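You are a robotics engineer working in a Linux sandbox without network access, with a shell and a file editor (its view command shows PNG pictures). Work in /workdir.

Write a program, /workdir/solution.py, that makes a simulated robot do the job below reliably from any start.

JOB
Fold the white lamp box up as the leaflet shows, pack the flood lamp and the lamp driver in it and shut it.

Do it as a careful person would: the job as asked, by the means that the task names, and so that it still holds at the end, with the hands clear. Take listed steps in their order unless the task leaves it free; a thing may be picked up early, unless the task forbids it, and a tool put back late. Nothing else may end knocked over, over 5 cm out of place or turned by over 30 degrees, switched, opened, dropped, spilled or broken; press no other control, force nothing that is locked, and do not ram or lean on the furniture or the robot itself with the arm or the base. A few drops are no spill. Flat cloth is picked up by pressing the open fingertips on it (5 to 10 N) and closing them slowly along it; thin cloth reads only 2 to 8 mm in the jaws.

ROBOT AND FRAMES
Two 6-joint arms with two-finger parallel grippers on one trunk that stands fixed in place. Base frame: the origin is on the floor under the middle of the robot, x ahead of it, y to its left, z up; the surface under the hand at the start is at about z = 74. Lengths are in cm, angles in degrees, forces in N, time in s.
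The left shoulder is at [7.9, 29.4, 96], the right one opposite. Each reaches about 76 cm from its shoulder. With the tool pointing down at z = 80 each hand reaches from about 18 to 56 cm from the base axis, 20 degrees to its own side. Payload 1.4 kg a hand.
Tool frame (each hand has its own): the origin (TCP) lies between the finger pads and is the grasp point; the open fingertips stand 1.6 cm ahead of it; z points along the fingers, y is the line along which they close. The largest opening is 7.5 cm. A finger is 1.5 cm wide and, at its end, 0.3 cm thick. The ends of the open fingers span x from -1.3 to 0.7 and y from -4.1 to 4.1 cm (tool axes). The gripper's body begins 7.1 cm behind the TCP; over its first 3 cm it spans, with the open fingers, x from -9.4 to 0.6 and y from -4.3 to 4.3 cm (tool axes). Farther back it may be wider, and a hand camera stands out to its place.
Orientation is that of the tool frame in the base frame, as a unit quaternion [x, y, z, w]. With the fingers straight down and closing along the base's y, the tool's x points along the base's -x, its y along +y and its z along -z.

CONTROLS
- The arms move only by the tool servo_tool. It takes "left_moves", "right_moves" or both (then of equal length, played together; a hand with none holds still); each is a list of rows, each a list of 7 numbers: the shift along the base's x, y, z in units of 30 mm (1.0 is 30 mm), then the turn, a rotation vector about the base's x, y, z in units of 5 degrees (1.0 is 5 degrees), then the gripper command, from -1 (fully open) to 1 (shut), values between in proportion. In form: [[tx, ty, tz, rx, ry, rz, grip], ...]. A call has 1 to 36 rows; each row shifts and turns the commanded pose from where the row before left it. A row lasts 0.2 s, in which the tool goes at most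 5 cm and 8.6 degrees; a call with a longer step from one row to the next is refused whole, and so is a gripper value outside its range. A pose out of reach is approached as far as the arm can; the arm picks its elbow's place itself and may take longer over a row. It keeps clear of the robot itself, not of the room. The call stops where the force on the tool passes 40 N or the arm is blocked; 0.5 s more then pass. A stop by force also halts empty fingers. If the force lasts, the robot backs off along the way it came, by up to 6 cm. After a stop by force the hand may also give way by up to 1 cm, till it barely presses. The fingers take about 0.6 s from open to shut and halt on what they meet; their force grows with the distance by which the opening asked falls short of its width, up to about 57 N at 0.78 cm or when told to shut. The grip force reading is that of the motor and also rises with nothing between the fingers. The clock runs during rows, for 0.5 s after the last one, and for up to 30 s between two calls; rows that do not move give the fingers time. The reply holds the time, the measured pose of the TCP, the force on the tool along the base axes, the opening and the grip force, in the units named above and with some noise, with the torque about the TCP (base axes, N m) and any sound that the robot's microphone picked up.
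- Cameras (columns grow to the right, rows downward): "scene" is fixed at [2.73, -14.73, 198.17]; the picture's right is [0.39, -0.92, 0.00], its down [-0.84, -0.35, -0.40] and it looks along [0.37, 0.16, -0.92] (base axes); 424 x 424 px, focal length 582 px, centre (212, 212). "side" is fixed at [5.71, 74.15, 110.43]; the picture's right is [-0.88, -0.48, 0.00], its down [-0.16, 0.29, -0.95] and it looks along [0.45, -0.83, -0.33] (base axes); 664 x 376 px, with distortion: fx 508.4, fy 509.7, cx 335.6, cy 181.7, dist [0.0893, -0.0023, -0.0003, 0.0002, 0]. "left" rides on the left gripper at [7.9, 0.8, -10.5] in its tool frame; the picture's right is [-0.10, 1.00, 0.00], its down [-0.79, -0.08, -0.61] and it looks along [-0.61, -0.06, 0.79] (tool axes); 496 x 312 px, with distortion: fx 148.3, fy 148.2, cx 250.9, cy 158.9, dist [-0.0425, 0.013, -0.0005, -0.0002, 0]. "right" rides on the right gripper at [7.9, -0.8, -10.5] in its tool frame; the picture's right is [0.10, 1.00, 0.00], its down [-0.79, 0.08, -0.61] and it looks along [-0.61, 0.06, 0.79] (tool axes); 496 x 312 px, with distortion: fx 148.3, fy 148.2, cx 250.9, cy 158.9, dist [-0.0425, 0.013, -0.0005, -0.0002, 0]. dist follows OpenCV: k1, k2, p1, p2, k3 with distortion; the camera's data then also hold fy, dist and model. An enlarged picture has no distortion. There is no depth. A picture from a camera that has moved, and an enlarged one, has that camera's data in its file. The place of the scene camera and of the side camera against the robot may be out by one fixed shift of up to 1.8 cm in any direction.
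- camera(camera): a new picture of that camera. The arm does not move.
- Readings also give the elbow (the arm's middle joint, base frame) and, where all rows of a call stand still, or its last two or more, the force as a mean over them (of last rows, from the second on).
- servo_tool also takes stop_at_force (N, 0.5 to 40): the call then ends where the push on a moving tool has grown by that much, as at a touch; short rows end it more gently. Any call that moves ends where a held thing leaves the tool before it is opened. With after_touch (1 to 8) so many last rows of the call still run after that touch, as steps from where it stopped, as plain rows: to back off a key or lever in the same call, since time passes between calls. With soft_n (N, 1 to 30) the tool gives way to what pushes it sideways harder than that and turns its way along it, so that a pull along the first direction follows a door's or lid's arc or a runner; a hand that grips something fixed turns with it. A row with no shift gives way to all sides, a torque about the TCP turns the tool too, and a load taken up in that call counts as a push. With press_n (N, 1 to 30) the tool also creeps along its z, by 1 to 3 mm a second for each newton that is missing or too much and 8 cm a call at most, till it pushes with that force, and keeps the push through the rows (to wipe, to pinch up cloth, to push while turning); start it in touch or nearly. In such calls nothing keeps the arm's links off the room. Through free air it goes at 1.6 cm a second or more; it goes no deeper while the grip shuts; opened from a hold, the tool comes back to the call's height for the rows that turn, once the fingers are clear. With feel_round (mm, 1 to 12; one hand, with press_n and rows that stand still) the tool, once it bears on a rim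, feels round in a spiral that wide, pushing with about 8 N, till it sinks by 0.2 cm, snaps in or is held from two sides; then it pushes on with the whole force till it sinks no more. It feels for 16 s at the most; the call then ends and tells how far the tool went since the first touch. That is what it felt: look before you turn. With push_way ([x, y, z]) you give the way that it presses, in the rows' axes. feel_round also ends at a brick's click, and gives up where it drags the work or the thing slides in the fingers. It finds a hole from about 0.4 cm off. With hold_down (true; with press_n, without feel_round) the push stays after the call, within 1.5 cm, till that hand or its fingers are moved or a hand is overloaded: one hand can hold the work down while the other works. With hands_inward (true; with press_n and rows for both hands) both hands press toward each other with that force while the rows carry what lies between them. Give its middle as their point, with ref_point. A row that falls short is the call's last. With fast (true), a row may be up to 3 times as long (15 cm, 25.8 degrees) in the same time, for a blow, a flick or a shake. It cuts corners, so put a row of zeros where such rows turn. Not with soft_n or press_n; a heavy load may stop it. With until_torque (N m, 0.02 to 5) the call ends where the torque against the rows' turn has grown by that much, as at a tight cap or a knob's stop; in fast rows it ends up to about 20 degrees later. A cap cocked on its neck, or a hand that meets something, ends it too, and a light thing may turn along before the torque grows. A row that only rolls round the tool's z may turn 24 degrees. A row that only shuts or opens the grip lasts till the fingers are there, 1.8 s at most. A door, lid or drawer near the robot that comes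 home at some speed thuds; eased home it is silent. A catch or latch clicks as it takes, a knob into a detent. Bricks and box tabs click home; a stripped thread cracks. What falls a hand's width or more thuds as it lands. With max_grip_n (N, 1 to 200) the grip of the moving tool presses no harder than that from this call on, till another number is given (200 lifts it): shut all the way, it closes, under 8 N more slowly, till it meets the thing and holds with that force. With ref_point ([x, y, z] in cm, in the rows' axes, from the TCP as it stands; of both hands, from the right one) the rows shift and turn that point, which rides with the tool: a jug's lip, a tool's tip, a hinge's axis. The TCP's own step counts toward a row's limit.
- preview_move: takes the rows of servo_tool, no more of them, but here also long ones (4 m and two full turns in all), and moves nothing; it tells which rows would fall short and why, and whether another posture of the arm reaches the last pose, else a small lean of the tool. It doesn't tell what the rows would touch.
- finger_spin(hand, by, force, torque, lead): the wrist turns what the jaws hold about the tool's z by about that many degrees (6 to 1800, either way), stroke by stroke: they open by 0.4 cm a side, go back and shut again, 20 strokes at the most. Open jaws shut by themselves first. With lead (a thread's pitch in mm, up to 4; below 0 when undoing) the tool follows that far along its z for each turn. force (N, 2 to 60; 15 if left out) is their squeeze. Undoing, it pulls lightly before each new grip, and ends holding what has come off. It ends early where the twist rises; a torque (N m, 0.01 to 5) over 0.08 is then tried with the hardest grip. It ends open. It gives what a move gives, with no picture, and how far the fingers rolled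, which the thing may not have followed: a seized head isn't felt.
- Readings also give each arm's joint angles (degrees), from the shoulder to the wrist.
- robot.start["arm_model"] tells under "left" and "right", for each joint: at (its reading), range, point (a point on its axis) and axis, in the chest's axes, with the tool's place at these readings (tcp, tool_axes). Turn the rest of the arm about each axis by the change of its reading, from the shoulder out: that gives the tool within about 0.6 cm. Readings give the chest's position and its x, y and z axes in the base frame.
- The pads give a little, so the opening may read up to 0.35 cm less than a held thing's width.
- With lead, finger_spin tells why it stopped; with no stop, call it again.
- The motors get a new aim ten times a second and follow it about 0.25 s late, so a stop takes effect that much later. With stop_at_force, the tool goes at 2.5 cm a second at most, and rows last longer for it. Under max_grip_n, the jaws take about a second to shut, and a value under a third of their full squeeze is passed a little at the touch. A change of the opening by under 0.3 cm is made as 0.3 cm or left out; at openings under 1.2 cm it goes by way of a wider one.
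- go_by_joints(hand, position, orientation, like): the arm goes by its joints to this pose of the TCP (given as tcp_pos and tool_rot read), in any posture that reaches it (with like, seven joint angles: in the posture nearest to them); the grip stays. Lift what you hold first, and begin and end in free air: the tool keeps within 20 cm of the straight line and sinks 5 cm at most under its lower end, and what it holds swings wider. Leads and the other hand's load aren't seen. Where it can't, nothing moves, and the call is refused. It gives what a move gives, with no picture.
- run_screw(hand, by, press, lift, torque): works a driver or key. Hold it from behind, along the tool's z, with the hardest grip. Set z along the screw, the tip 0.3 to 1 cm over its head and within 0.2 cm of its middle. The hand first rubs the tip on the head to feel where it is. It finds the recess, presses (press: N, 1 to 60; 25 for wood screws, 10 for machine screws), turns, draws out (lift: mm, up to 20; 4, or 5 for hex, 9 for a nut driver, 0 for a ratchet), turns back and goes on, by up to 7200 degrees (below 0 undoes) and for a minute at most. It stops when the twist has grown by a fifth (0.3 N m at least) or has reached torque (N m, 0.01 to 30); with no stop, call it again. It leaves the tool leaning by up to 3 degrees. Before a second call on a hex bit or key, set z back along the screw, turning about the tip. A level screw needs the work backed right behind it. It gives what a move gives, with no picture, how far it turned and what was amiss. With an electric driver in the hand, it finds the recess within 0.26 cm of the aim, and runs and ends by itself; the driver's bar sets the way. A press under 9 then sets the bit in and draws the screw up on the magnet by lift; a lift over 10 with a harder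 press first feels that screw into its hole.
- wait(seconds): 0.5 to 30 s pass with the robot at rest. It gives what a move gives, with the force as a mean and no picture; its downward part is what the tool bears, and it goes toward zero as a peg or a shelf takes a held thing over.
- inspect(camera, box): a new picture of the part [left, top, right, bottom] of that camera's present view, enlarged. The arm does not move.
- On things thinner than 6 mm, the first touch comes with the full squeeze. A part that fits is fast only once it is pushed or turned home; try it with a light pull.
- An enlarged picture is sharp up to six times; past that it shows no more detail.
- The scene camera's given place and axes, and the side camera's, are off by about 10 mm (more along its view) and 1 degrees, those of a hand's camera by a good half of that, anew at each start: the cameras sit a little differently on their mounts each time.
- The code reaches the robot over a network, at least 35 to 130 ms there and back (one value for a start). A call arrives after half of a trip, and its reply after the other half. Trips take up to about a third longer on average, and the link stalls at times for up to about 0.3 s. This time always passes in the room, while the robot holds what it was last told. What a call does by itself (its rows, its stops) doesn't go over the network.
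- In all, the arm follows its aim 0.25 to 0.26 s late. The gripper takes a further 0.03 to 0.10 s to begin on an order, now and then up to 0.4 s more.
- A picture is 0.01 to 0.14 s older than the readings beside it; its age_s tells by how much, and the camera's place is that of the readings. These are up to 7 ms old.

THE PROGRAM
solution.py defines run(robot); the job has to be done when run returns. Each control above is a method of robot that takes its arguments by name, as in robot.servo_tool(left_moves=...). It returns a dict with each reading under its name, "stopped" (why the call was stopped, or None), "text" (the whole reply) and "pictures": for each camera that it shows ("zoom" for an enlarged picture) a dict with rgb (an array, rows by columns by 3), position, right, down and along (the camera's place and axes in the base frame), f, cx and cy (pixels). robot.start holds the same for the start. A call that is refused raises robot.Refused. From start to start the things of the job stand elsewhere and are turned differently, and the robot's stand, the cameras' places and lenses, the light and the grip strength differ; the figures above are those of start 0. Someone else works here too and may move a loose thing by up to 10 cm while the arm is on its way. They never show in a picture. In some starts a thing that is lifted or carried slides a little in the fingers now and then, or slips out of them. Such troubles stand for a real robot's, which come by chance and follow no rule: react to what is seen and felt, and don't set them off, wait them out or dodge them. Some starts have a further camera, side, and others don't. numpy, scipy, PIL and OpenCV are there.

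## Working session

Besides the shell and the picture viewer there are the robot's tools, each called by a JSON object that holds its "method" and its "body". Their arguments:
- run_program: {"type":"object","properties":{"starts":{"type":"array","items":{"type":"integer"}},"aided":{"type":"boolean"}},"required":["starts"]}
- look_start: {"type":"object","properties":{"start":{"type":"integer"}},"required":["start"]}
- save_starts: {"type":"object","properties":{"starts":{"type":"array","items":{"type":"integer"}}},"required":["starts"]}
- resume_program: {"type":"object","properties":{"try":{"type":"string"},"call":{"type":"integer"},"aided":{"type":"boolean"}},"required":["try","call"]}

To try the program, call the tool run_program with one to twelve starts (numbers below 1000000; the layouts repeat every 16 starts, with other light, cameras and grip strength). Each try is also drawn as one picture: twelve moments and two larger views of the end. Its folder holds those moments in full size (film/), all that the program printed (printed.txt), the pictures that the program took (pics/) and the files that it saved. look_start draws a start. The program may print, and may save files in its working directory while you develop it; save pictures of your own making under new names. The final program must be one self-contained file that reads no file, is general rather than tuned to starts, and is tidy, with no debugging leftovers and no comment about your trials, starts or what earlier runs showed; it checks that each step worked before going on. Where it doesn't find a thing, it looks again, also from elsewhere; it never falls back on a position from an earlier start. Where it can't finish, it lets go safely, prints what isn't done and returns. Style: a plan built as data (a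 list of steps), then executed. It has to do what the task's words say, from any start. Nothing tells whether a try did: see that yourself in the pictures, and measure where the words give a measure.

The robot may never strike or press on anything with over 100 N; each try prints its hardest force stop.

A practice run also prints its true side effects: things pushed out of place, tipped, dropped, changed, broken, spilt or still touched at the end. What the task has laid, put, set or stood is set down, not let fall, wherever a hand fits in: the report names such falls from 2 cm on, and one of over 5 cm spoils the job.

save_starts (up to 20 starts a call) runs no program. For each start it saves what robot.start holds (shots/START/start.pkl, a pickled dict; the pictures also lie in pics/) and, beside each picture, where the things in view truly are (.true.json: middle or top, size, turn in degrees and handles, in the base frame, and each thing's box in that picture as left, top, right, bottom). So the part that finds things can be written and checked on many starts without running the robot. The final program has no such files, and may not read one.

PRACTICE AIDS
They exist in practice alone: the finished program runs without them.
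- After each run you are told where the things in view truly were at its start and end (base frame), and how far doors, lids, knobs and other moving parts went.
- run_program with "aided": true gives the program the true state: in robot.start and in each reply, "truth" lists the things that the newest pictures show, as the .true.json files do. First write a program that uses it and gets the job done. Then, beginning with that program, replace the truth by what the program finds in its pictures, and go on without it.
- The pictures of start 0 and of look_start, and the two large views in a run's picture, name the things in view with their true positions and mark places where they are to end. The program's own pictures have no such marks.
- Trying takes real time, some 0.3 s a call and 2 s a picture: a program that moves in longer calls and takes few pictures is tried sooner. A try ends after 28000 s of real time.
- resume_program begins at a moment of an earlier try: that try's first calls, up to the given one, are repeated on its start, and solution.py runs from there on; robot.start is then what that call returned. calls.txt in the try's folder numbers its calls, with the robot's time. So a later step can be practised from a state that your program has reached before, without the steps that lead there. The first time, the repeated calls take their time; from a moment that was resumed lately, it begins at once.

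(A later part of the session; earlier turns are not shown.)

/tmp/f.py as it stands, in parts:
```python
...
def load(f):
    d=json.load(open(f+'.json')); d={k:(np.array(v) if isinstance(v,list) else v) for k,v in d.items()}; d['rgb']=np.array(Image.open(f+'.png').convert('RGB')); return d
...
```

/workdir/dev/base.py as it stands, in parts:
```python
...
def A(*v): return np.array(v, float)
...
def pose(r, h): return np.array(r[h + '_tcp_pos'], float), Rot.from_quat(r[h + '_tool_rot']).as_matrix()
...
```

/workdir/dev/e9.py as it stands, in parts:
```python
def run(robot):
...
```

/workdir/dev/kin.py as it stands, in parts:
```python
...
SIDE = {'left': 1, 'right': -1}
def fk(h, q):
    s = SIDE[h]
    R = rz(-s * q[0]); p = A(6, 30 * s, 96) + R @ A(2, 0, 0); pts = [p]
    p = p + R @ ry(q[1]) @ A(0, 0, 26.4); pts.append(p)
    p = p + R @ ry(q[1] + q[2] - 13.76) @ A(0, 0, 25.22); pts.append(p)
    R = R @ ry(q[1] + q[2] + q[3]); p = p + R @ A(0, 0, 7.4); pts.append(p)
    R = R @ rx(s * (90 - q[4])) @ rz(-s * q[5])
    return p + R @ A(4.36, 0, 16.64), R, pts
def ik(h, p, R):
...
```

View /workdir/pics/m.png

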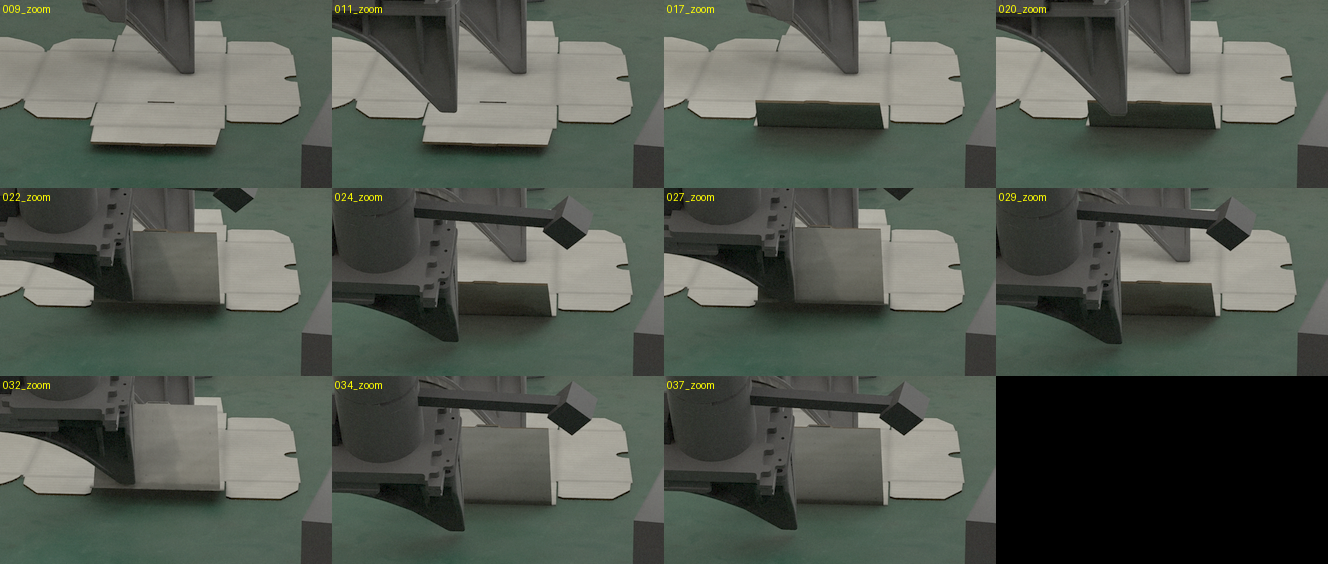

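```bash
cd /workdir && ls && cat dev/base.py dev/kin.py dev/ctl.py
```

```text
dev
pics
runs
shots
solution.py
start0
import numpy as np, cv2, pickle
from scipy.spatial.transform import Rotation as Rot
np.set_printoptions(precision=2, suppress=True, linewidth=200)
def A(*v): return np.array(v, float)
def rz(a): return Rot.from_euler('z', a, degrees=True).as_matrix()
def ry(a): return Rot.from_euler('y', a, degrees=True).as_matrix()
def rx(a): return Rot.from_euler('x', a, degrees=True).as_matrix()
DOWN = np.diag([-1., 1., -1.])
def pose(r, h): return np.array(r[h + '_tcp_pos'], float), Rot.from_quat(r[h + '_tool_rot']).as_matrix()
def show(r, tag=''):
    s = f"{tag} t={r['clock']} "
    for h in ('left', 'right'):
        p, R = pose(r, h)
        s += f"| {h[0]} {p} rv{Rot.from_matrix(R @ DOWN.T).as_rotvec(degrees=True)} F{np.array(r[h+'_wrist_force'])} g{r[h+'_finger_gap']},{r[h+'_finger_force']} "
    print(s, r['stopped'] or '')
def rows(p0, R0, p1, R1, g, step=3.0, turn=7.0):
    d = p1 - p0; w = Rot.from_matrix(R1 @ R0.T).as_rotvec(degrees=True)
    n = int(max(1, np.ceil(np.linalg.norm(d) / step), np.ceil(np.linalg.norm(w) / turn)))
    return [[*map(float, d / n / 3), *map(float, w / n / 5), float(g)]] * n
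def truth(r):
    return {t['name'].replace('white lamp box ', '').replace('white lamp ', ''): t for t in r.get('truth', [])}
LIMITS = A([-148, 173], [-88, 118], [2, 175], [-88, 88], [2, 178], [-118, 118])
SIDE = {'left': 1, 'right': -1}
def fk(h, q):
    s = SIDE[h]
    R = rz(-s * q[0]); p = A(6, 30 * s, 96) + R @ A(2, 0, 0); pts = [p]
    p = p + R @ ry(q[1]) @ A(0, 0, 26.4); pts.append(p)
    p = p + R @ ry(q[1] + q[2] - 13.76) @ A(0, 0, 25.22); pts.append(p)
    R = R @ ry(q[1] + q[2] + q[3]); p = p + R @ A(0, 0, 7.4); pts.append(p)
    R = R @ rx(s * (90 - q[4])) @ rz(-s * q[5])
    return p + R @ A(4.36, 0, 16.64), R, pts
def ik(h, p, R):
    s = SIDE[h]
    w = p - R @ A(4.36, 0, 16.64) - A(6, 30 * s, 96)
    az = np.degrees(np.arctan2(w[1], w[0]))
    pitch, roll, spin = Rot.from_matrix(rz(-az) @ R).as_euler('YXZ', degrees=True)
    pitch = pitch % 360
    a = np.hypot(w[0], w[1]) - 2 - 7.4 * np.sin(np.radians(pitch)); b = w[2] - 7.4 * np.cos(np.radians(pitch))
    d = np.hypot(a, b); c = (d * d - 26.4 ** 2 - 25.22 ** 2) / (2 * 26.4 * 25.22)
    e = np.arccos(np.clip(c, -1, 1))
    q2 = np.degrees(np.arctan2(a, b) - np.arctan2(25.22 * np.sin(e), 26.4 + 25.22 * np.cos(e))); q3 = np.degrees(e) + 13.76
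    q = A(-s * az, q2, q3, pitch - q2 - q3, 90 - s * roll, -s * spin)
    return q, min(np.min(q - LIMITS[:, 0]), np.min(LIMITS[:, 1] - q), 4 * (51.6 - d))
LOG = []
TIP = A(0.05, 0, 1.6)
def grip_value(gap): return float(np.clip(1 - gap / 3.75, -1, 1))
class Ctl:
    def __init__(s, robot):
        s.robot = robot; s.r = robot.start; s.cmd = {}; s.gap = {}; s.th = truth(robot.start); s.cams = dict(robot.start.get('pictures', {}))
        for h in SIDE: s.sync(h); s.gap[h] = s.r[h + '_finger_gap'] if s.r[h + '_finger_gap'] > 0.6 else 0
    def sync(s, h): s.cmd[h] = s.at(h)
    def at(s, h):
        p, R = pose(s.r, h); return p + R @ TIP, R
    def path(s, h, way, step, turn):
        p, R = s.cmd[h]; g = s.gap[h]; out = []
        for w in way:
            p1 = p if w[0] is None else np.asarray(w[0], float); R1 = R if len(w) < 2 or w[1] is None else w[1]; g1 = g if len(w) < 3 else w[2]
            rv = Rot.from_matrix(R1 @ R.T).as_rotvec()
            n = int(max(1, np.ceil(np.linalg.norm(p1 - p) / step - 1e-6), np.ceil(np.degrees(np.linalg.norm(rv)) / turn - 1e-6)))
            out += [(p + (p1 - p) * k / n, Rot.from_rotvec(rv * k / n).as_matrix() @ R, g + (g1 - g) * k / n) for k in range(1, n + 1)]
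            p, R, g = p1, R1, g1
        return out
    def move(s, left=None, right=None, step=2.5, turn=7.0, tag='', **kw):
        paths = {h: s.path(h, w, step, turn) for h, w in (('left', left), ('right', right)) if w is not None}
        n = max(map(len, paths.values()))
        for P in paths.values(): P += [P[-1]] * (n - len(P))
        for i in range(0, n, 36):
            args = {}
            for h, P in paths.items():
                p, R = s.cmd[h]; rows_ = []
                for p1, R1, g in P[i:i + 36]:
                    rows_.append([*map(float, ((p1 - R1 @ TIP) - (p - R @ TIP)) / 3), *map(float, Rot.from_matrix(R1 @ R.T).as_rotvec(degrees=True) / 5), grip_value(g)])
                    p, R = p1, R1
                args[h + '_moves'] = rows_; s.cmd[h] = (p, R); s.gap[h] = g
            s.r = s.robot.servo_tool(**args, **kw)
            LOG.append((dict(s.cmd), {k: v for k, v in s.r.items() if k not in ('pictures', 'truth')}, args, kw)); pickle.dump(LOG, open('log.pkl', 'wb'))
            if s.r['stopped'] or 'press_n' in kw or 'out of reach' in s.r['text']:
                for h in paths: s.sync(h)
                break
        o = f"{tag} t={s.r['clock']}"
        for h in paths:
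            p, R = s.at(h)
            o += f" | {h[0]} {p} err{p - paths[h][-1][0]} rv{Rot.from_matrix(R @ paths[h][-1][1].T).as_rotvec(degrees=True).round(1)} F{np.array(s.r[h+'_wrist_force'])} g{s.r[h+'_finger_gap']}"
        extra = [l for l in s.r['text'].split('\n') if not l.startswith(('left_', 'right_', 'chest', 'clock')) and 'joints allow' not in l]
        if extra or not getattr(s, "quiet", 0): print(o, extra or "")
        return s.r
    def zoom(s, cam, P, half=12):
        c = s.cams[cam]; d = np.asarray(P) - c['position']; z = d @ c['along']; H, W = c['rgb'].shape[:2]
        u = c['cx'] + c['f'] * (d @ c['right']) / z; v = c['cy'] + c['f'] * (d @ c['down']) / z
        w = c['f'] * half / z; hh = w * H / W
        r = s.robot.inspect(camera=cam, box=[int(max(0, u - w)), int(max(0, v - hh)), int(min(W, u + w)), int(min(H, v + hh))]); s.note(r); return r
    def look(s, cam):
        r = s.robot.camera(camera=cam); s.cams[cam] = r['pictures'][cam]; s.note(r); return r
    def note(s, r):
        t = truth(r); s.th.update(t)
        if t: print('   T', {''.join(w[0] for w in k.split()) if ' ' in k else k: int(round(v['now'])) for k, v in sorted(t.items()) if 'now' in v and abs(v['now']) > 0.5}, ' '.join(map(str, t['box']['centre'] + [t['box']['yaw'], t['box']['tilt']])) if 'box' in t else '')
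    def frame(s):
        b = s.th['box']; s.B = rz(b['yaw']); s.c = A(b['centre'][0], b['centre'][1], 74)
    def W(s, u, v, z): return s.c + s.B @ A(u, v, z)
    def preview(s, left=None, right=None):
        args = {}
        for h, way in (('left', left), ('right', right)):
            if way is None: continue
            p, R = s.cmd[h]; rows_ = []
            for p1, R1, g in way:
                rows_.append([*map(float, ((p1 - R1 @ TIP) - (p - R @ TIP)) / 3), *map(float, Rot.from_matrix(R1 @ R.T).as_rotvec(degrees=True) / 5), grip_value(g)])
                p, R = p1, R1
            args[h + '_moves'] = rows_
        return s.robot.preview_move(**args)
```

```bash
cd /workdir && cat dev/e9.py && cat dev/top.py dev/mont.py && ls runs start0 start0/pics && cat shots/0/pics/000_scene.true.json | head -150
```

```text
def run(robot):
    c = Ctl(robot); c.frame(); W = c.W; B = c.B
    RH = B @ ry(35) @ rz(90) @ DOWN
    V = 2.5
    def Z(): c.zoom('side', W(-13, 0, 4), 13)
    c.move(left=[(W(-21.7, V, 12), B @ rz(90) @ DOWN, 0)], right=[(W(0, -2, 12), RH, 0)])
    c.move(left=[(W(-21.7, V, 3),)], right=[(W(0, -2, -1.3), RH, 0)])
    c.quiet = 1
    def P(u, z, th=-6):
        R = B @ ry(-th) @ rz(90) @ DOWN
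        return W(u, V, z), R, 0
    def M(way, **k):
        c.move(left=way, **k); p, R = c.at('left'); print('     tip', (p - c.c) @ B, c.r['left_wrist_force'])
    for way in ([P(-18.5, 3), P(-17, 6.5), P(-14.5, 9)], [P(-17.8, 3), P(-15, 6), P(-12, 7)], [P(-17.8, 3, -8), P(-15.5, 6, -14), P(-12.5, 8, -20)]):
        M([P(-21.7, 2)])
        M([P(-21.7, -1.3), P(-21.7, -1)], step=0.6)
        M([P(-18.8, -1), P(-18.8, -0.7), P(-18.8, -0.4), P(-18.8, -0.2)], step=0.8)
        M(way, step=4.8, turn=8); Z()
        M([P(-20, 9, 0), P(-24, 4, 0)], step=2); Z()
        if c.th['left inner wall']['now'] + c.th['left outer wall']['now'] > 3: break
    for u, z, th in ((-14, 2, 35), (-11.5, 3, 35), (-9.5, 4, 35)):
        M([P(-23, 0.3, 35), P(-17, 0.6, 35), P(u, z, th)], step=1.5); Z()
        M([P(-22, 1.5, 35)], step=2); Z()
    robot.wait(seconds=10); Z()
    print(' ' * 1500)
import json,pickle,numpy as np,cv2
from PIL import Image
def project(p,P):
    d=np.asarray(P,float)-p['position']
    z=d@p['along']; x=d@p['right']/z; y=d@p['down']/z
    if 'dist' in p and p['dist'] is not None:
        k1,k2,p1,p2,k3=p['dist']; r2=x*x+y*y; g=1+k1*r2+k2*r2*r2+k3*r2**3
        x,y=x*g+2*p1*x*y+p2*(r2+2*x*x), y*g+p1*(r2+2*y*y)+2*p2*x*y
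    return np.stack([p['cx']+p['f']*x,p['cy']+p.get('fy',p['f'])*y],-1)
if __name__=='__main__':
    S=3.2
    xs=np.arange(90,0,-1/S); ys=np.arange(65,-65,-1/S)
    X,Y=np.meshgrid(xs,ys,indexing='ij'); P=np.stack([X,Y,X*0+74.1],-1)
    ims=[]
    for s in range(16):
        st=pickle.load(open(f'shots/{s}/start.pkl','rb'))
        p=st['pictures']['scene']; uv=project(p,P).astype(np.float32)
        im=cv2.remap(p['rgb'],uv[...,0],uv[...,1],cv2.INTER_LINEAR)
        im=np.clip(im*1.4,0,255).astype(np.uint8)
        for x in range(10,90,10):
            for y in range(-60,61,10):
                cv2.circle(im,(int((65-y)*S),int((90-x)*S)),1,(255,255,0) if y and x!=40 else (255,0,0),-1)
        cv2.putText(im,str(s),(5,20),0,0.7,(255,255,0),2)
        ims.append(im)
    Image.fromarray(np.vstack([np.hstack(ims[i*4:i*4+4]) for i in range(4)])).save('pics/all_top.png')
import sys
from PIL import Image, ImageDraw
import numpy as np
def mont(files, out, cols=3, scale=1.0, gain=1.0):
    ims=[Image.open(f).convert('RGB') for f in files]
    ims=[i.resize((int(i.width*scale),int(i.height*scale)),Image.LANCZOS) for i in ims]
    w=max(i.width for i in ims); h=max(i.height for i in ims)
    M=Image.new('RGB',(w*cols,h*((len(ims)+cols-1)//cols)))
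    for k,i in enumerate(ims):
        if gain!=1: i=Image.fromarray((255*(np.asarray(i)/255.)**(1/gain)).astype(np.uint8))
        ImageDraw.Draw(i).text((3,3),files[k].split('/')[-1][:-4],fill=(255,255,0))
        M.paste(i,(k%cols*w,k//cols*h))
    M.save(out)
if __name__=='__main__':
    mont(sys.argv[4:],'/workdir/pics/m.png',int(sys.argv[1]),float(sys.argv[2]),float(sys.argv[3]))
runs:
002_start0
003_start0
004_start6
005_start6
006_start6
007_start0
008_start0
009_start6
010_start6
011_start6
012_start6
013_start6
014_start6

start0:
pics

start0/pics:
000_left.json
000_left.png
000_right.json
000_right.png
000_scene.json
000_scene.png
000_side.json
000_side.png
{"time_s": 0.0, "things": [{"name": "white lamp box", "centre": [44.1, 5.0, 74.1], "size": [17.1, 10.2, 0.2], "yaw": -27.0, "tilt": 0, "foot_top_z": [74.0, 74.2], "box": [142, 208, 225, 287]}, {"name": "flood lamp", "centre": [42.2, 34.8, 75.2], "size": [5.6, 5.0, 2.4], "yaw": 115.0, "tilt": 0, "foot_top_z": [74.0, 76.4]}, {"name": "white lamp box inside", "top": [44.3, 5.4, 74.2], "size": [13.2, 7.6], "yaw": -27.0}, {"name": "lamp driver", "centre": [49.5, -24.1, 74.9], "size": [7.0, 3.2, 1.8], "yaw": 42.0, "tilt": 0, "foot_top_z": [74.0, 75.8], "box": [304, 255, 331, 290]}, {"name": "white lamp box left back ear", "centre": [38.3, 16.9, 74.1], "handles": [[36.6, 17.3, 74.1]], "moves": "turns", "axis": [0.45, 0.89, 0.0], "pivot": [40.4, 16.1, 74.1], "now": 0.0, "shut_open": [90.0, 0.0], "box": [113, 233, 141, 264]}, {"name": "white lamp box left lid wing", "centre": [42.5, 24.2, 74.1], "handles": [[40.9, 26.0, 74.1]], "moves": "turns", "axis": [0.45, 0.89, 0.0], "pivot": [44.5, 23.0, 74.1], "now": 0.0, "shut_open": [90.0, 0.0], "box": [88, 203, 127, 235]}, {"name": "white lamp box left inner wall", "centre":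 [27.8, 13.2, 74.1], "handles": [[25.7, 14.3, 74.1]], "moves": "turns", "axis": [0.45, 0.89, 0.0], "pivot": [30.5, 11.9, 74.1], "now": -0.0, "shut_open": [90.0, 0.0], "box": [96, 273, 145, 323]}, {"name": "white lamp box left wall top", "centre": [30.7, 11.8, 74.1], "moves": "turns", "axis": [0.45, 0.89, 0.0], "pivot": [30.9, 11.7, 74.1], "now": -0.0, "shut_open": [90.0, 0.0], "box": [118, 272, 147, 306]}, {"name": "white lamp box left outer wall", "centre": [33.7, 10.3, 74.1], "moves": "turns", "axis": [0.45, 0.89, 0.0], "pivot": [36.4, 8.9, 74.1], "now": -0.0, "shut_open": [90.0, 0.0], "box": [119, 253, 171, 306]}, {"name": "white lamp box front wall", "centre": [40.4, -2.3, 74.1], "moves": "turns", "axis": [-0.89, 0.45, 0.0], "pivot": [41.8, 0.5, 74.1], "now": 0.0, "shut_open": [90.0, 0.0], "box": [171, 247, 220, 308]}, {"name": "white lamp box left front ear", "centre": [31.1, 2.6, 74.1], "handles": [[29.7, 3.7, 74.1]], "moves": "turns", "axis": [0.45, 0.89, 0.0], "pivot": [33.0, 1.4, 74.1], "now": -0.0, "shut_open": [90.0, 0.0], "box": [156, 288, 189, 316]}, {"name": "white lamp box back wall", "centre": [47.8, 12.4, 74.1], "moves": "turns", "axis": [0.89, -0.45, 0.0], "pivot": [46.4, 9.6, 74.1], "now": -0.0, "shut_open": [90.0, 0.0], "box": [125, 190, 199, 253]}, {"name": "white lamp box lid", "centre": [51.4, 19.6, 74.1], "moves": "turns", "axis": [0.89, -0.45, 0.0], "pivot": [49.2, 15.1, 74.1], "now": -0.0, "shut_open": [90.0, 0.0], "box": [102, 162, 180, 231]}, {"name": "white lamp box right front ear", "centre": [50.0, -6.9, 74.1], "handles": [[51.6, -7.3, 74.1]], "moves": "turns", "axis": [-0.45, -0.89, 0.0], "pivot": [47.9, -6.1, 74.1], "now": -0.0, "shut_open": [90.0, 0.0]}, {"name": "white lamp box tuck flap", "centre": [54.9, 26.5, 74.1], "handles": [[55.8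, 28.3, 74.1]], "moves": "turns", "axis": [0.89, -0.45, 0.0], "pivot": [53.7, 24.0, 74.1], "now": -0.0, "shut_open": [90.0, 0.0], "box": [108, 151, 152, 180]}, {"name": "white lamp box right outer wall", "centre": [54.6, -0.2, 74.1], "moves": "turns", "axis": [-0.45, -0.89, 0.0], "pivot": [51.8, 1.2, 74.1], "now": -0.0, "shut_open": [90.0, 0.0], "box": [200, 191, 232, 234]}]}
```

View /workdir/start0/pics/000_scene.png

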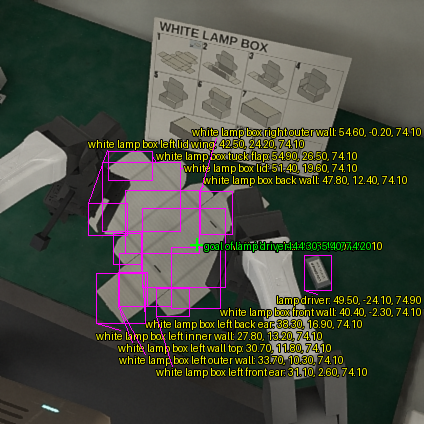

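View /workdir/start0/pics/000_side.png

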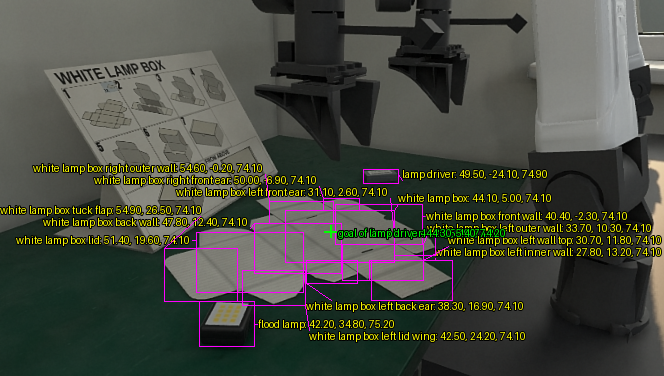

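```bash
cd /workdir && ls pics runs/014_start6 runs/014_start6/* | head -120; cat runs/014_start6/printed.txt | cut -c1-220
```

```text
runs/014_start6/calls.txt
runs/014_start6/film.png
runs/014_start6/log.pkl
runs/014_start6/printed.txt
runs/014_start6/solution.py

pics:
all_scene.png
all_top.png
blank_raw.png
m.png
m2.png

runs/014_start6:
calls.txt
film
film.png
log.pkl
pics
printed.txt
solution.py

runs/014_start6/film:
00_0s.png
01_6s.png
02_6s.png
03_12s.png
04_17s.png
05_23s.png
06_23s.png
07_31s.png
08_36s.png
09_48s.png
10_48s.png
11_49s.png

runs/014_start6/pics:
000_left.json
000_left.png
000_right.json
000_right.png
000_scene.json
000_scene.png
000_side.json
000_side.png
009_zoom.json
009_zoom.png
011_zoom.json
011_zoom.png
017_zoom.json
017_zoom.png
020_zoom.json
020_zoom.png
022_zoom.json
022_zoom.png
024_zoom.json
024_zoom.png
027_zoom.json
027_zoom.png
029_zoom.json
029_zoom.png
032_zoom.json
032_zoom.png
034_zoom.json
034_zoom.png
037_zoom.json
037_zoom.png
 t=4.2 | l [33.66 13.21 86.38] err[-0.58  0.26  0.38] rv[-0.   0.5 -0.2] F[-2.   0.6 -1.2] g0.0 | r [33.91 -9.76 85.91] err[-0.44 -0.54 -0.09] rv[-1.3 -0.3  0.7] F[-1.6 -0.2 -0.2] g0.0 
 t=6.0 | l [34.47 12.72 77.83] err[ 0.24 -0.22  0.83] rv[-0.6 -0.6 -0.1] F[0.6 0.1 1.1] g0.0 | r [34.37 -9.42 74.53] err[ 0.02 -0.21  1.83] rv[ 0.4  0.8 -0.3] F[-1.3 -4.3  9.6] g0.0 
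     tip [-21.36   2.32   2.28] [-1.1, 0.5, -0.1]
     tip [-21.49   2.58  -0.11] [-0.2, -0.3, 3.7]
     tip [-20.8    2.38  -0.06] [-1.0, 4.5, -0.3]
     tip [-14.33   2.99   8.45] [-0.6, 0.1, 0.1]
   T {'liw': 3, 'lwt': 3} 36.3 -8.8 74.1 -78.0 0
     tip [-24.03   2.4    4.06] [0.8, 0.0, -0.3]
   T {'liw': 3, 'lwt': 3} 36.3 -8.8 74.1 -78.0 0
     tip [-21.52   2.51   2.26] [-0.8, 0.5, 0.2]
     tip [-21.67   2.43  -0.09] [-0.7, 0.3, 4.9]
     tip [-21.09   2.29  -0.02] [-1.2, 4.0, 0.5]
     tip [-11.41   2.87   7.95] [-0.6, 0.4, 1.0]
   T {'liw': 19, 'lwt': 16} 36.3 -8.8 74.1 -78.0 0
     tip [-24.27   2.01   4.04] [0.9, -0.7, -0.4]
   T {'liw': 19, 'lwt': 16} 36.3 -8.8 74.1 -78.0 0
     tip [-14.87   2.24   1.95] [-0.9, 3.1, 0.4]
   T {'liw': 32, 'low': 10, 'lwt': 32} 36.3 -8.8 74.1 -78.0 0
     tip [-22.08   2.61   0.89] [0.0, 0.1, -1.1]
   T {'liw': 21, 'lwt': 18} 36.3 -8.8 74.1 -78.0 0
     tip [-14.54   2.37   1.88] [-1.8, 9.2, 1.8]
   T {'liw': 30, 'low': 9, 'lwt': 39} 36.3 -8.8 74.1 -78.0 0
     tip [-22.29   2.62   0.77] [2.0, 0.2, -1.0]
   T {'liw': 21, 'low': 1, 'lwt': 18} 36.3 -8.8 74.1 -78.0 0
     tip [-14.11   2.07   2.18] [-2.5, 11.4, 3.0]
   T {'liw': 22, 'low': 11, 'lwt': 77} 36.3 -8.8 74.1 -79.0 0
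     tip [-22.3    2.12   0.83] [1.2, -0.7, -1.6]
   T {'liw': 21, 'lwt': 60} 36.3 -8.8 74.1 -79.0 0
   T {'liw': 21, 'lwt': 60} 36.3 -8.8 74.1 -79.0 0
                                                                                                                                                                                                                            
```

```bash
cd /workdir && ls runs/002_start0/pics runs/003_start0/pics | grep png | tr '\n' ' '; python3 dev/mont.py 3 0.8 1.5 $(ls runs/002_start0/pics/*zoom.png | head -9)
```

```text
000_left.png 000_right.png 000_scene.png 000_side.png 001_zoom.png 002_zoom.png 003_zoom.png 004_zoom.png 005_zoom.png 006_zoom.png 007_zoom.png 008_zoom.png 009_zoom.png 000_left.png 000_right.png 000_scene.png 000_side.png 020_zoom.png 023_zoom.png 024_zoom.png 026_zoom.png 028_zoom.png 031_zoom.png 033_zoom.png 034_zoom.png 035_zoom.png 036_zoom.png 
```

View /workdir/pics/m.png

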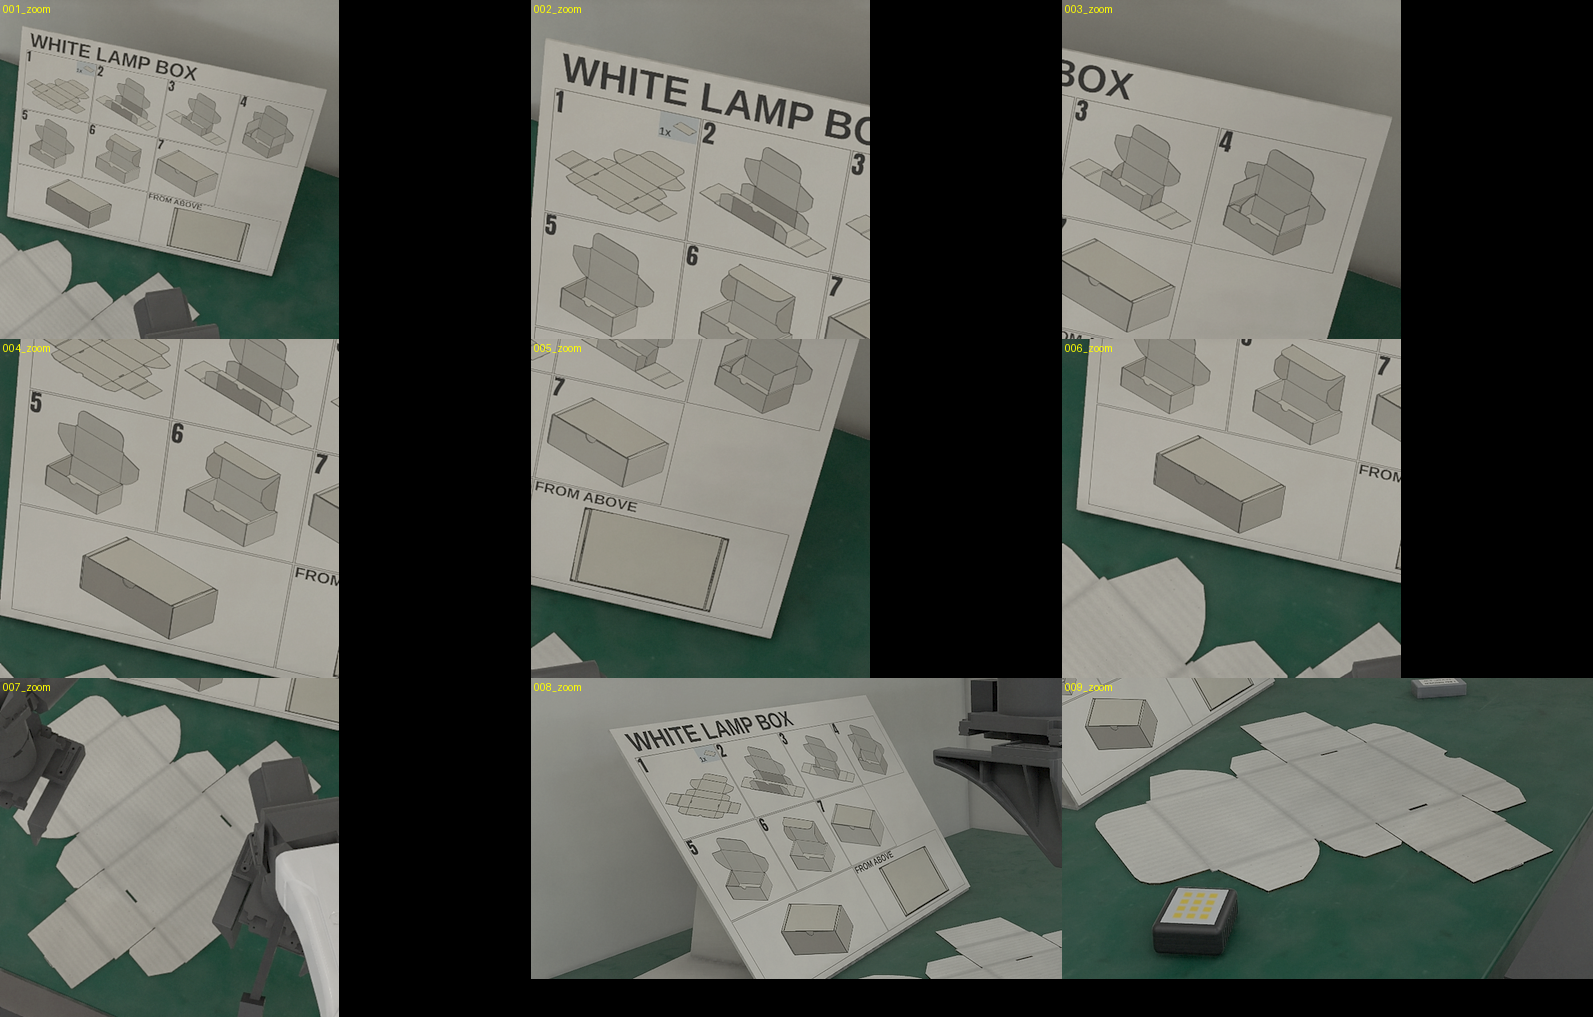

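```bash
cd /workdir && cat > /tmp/fit.py <<'E'
exec(open('dev/base.py').read()+open('dev/kin.py').read())
import glob
TIP=A(0.05,0,1.6)
rows_=[]
def jac(h,q):
    p,R,_=fk(h,q); J=np.zeros((6,6))
    for i in range(6):
        d=np.zeros(6); d[i]=0.01; p1,R1,_=fk(h,q+d)
        J[:3,i]=(p1-p)/100/np.radians(0.01); J[3:,i]=Rot.from_matrix(R1@R.T).as_rotvec()/np.radians(0.01)
    return J
for f in sorted(glob.glob('runs/*/log.pkl')):
    for cmd,r,args,kw in pickle.load(open(f,'rb')):
        if r['stopped'] or kw: continue
        for h in SIDE:
            q7=np.array(r[h+'_joint angles']); 
            qc,_=ik(h,cmd[h][0]-cmd[h][1]@TIP,cmd[h][1]); p,R=pose(r,h); q,_=ik(h,p,R)
            tau=jac(h,q).T@np.r_[r[h+'_wrist_force'],r[h+'_ft_torque']]
            rows_.append(np.r_[h=='left',qc-q,tau,np.linalg.norm(r[h+'_wrist_force'])])
D=np.array(rows_); print(D.shape)
for j in range(6):
    x=np.radians(D[:,1+j]); y=D[:,7+j]
    k=np.polyfit(x,y,1); print(j,'kp',k,'res',np.std(y-np.polyval(k,x)),'free-air err deg pct',np.percentile(D[D[:,-1]<2,1+j],[2,16,50,84,98]),'range',np.degrees(x.min()).round(1),np.degrees(x.max()).round(1))
E
python3 /tmp/fit.py; python3 -c "
import mujoco,os
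for g in ('osmesa','egl'):
    import subprocess
    print(g,subprocess.run(['python3','-c','import mujoco;m=mujoco.MjModel.from_xml_string(\"<mujoco/>\");r=mujoco.Renderer(m);print(1)'],env=dict(os.environ,MUJOCO_GL=g),capture_output=True).stderr[-150:])
"; cat runs/014_start6/calls.txt | head -5; python3 - <<'E'
import pickle
L=pickle.load(open('/workdir/runs/014_start6/log.pkl','rb'))
print(L[5][1]['text']); print([k for k in L[5][1]])
E
```

```text
(284, 14)
0 kp [-17.92  -0.75] res 0.708163726825534 free-air err deg pct [-0.54 -0.22  0.05  0.22  0.43] range -0.8 2.6
1 kp [-7.78 -1.56] res 1.6356865795735767 free-air err deg pct [-1.97 -1.75 -1.39  0.81  1.4 ] range -2.1 2.7
2 kp [-41.58  -0.22] res 0.40702451870834916 free-air err deg pct [-1.21 -0.8  -0.29  0.73  1.27] range -2.4 1.6
3 kp [-0.89  0.37] res 0.36874949791681116 free-air err deg pct [-2.26 -0.75  0.41  0.88  1.54] range -6.3 3.2
4 kp [-13.33  -0.13] res 0.17428132010386277 free-air err deg pct [-1.53 -1.06 -0.6   0.51  1.41] range -5.1 2.7
5 kp [-4.77  0.01] res 0.05903395250971797 free-air err deg pct [-1.26 -0.32  0.24  0.58  0.97] range -1.6 2.8
osmesa b"cker( _p, _p.GL.glGetError )\n                                        ^^^^^^^^^^^^^^^^\nAttributeError: 'NoneType' object has no attribute 'glGetError'\n"
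egl b"ATFORM.EGL.eglQueryString\n                         ^^^^^^^^^^^^^^^^^^^^^^^^^^^^^^\nAttributeError: 'NoneType' object has no attribute 'eglQueryString'\n"
1 4.2 s servo_tool
2 6.0 s servo_tool
3 6.7 s servo_tool
4 8.7 s servo_tool
5 10.7 s servo_tool
clock: 11.9
left_tcp_pos: [36.28, 5.7, 84.04]
left_tool_rot: [-0.098, 0.994, 0.045, 0.01]
left_wrist_force: [-0.6, 0.1, 0.1]
left_ft_torque: [0.03, -0.03, -0.04]
left_finger_gap: 0.0
left_finger_force: 44.1
left_joint angles: [36.0, 40.0, 0.0, 82.4, 60.2, 94.7, 47.4]
left_elbow: [21.41, 18.81, 116.2]
right_tcp_pos: [34.63, -10.31, 75.83]
right_tool_rot: [-0.094, 0.947, 0.306, -0.038]
right_wrist_force: [-1.0, -4.0, 8.2]
right_ft_torque: [0.01, 0.0, 0.01]
right_finger_gap: 0.0
right_finger_force: 44.0
right_joint angles: [17.5, 42.1, 0.0, 110.4, 24.0, 54.2, 7.3]
right_elbow: [24.79, -24.09, 115.58]
left joints allow a turn about the tool's z of: [170.0, -70.0]
chest position: [-0.01, 0.0, 96.0]
chest axes: [[1.0, 0.0, 0.0001], [0.0, 1.0, 0.0001], [-0.0001, -0.0001, 1.0]]
['stopped', 'text', 'clock', 'left_tcp_pos', 'left_tool_rot', 'left_wrist_force', 'left_ft_torque', 'left_finger_gap', 'left_finger_force', 'left_joint angles', 'left_elbow', 'right_tcp_pos', 'right_tool_rot', 'right_wrist_force', 'right_ft_torque', 'right_finger_gap', 'right_finger_force', 'right_joint angles', 'right_elbow', "left joints allow a turn about the tool's z of", 'chest position', 'chest axes']
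```

```bash
cd /workdir && python3 dev/mont.py 3 0.9 1.8 runs/003_start0/pics/0{20,23,24,26,28,31,33,34,36}_zoom.png
```

```text
(no output)
```

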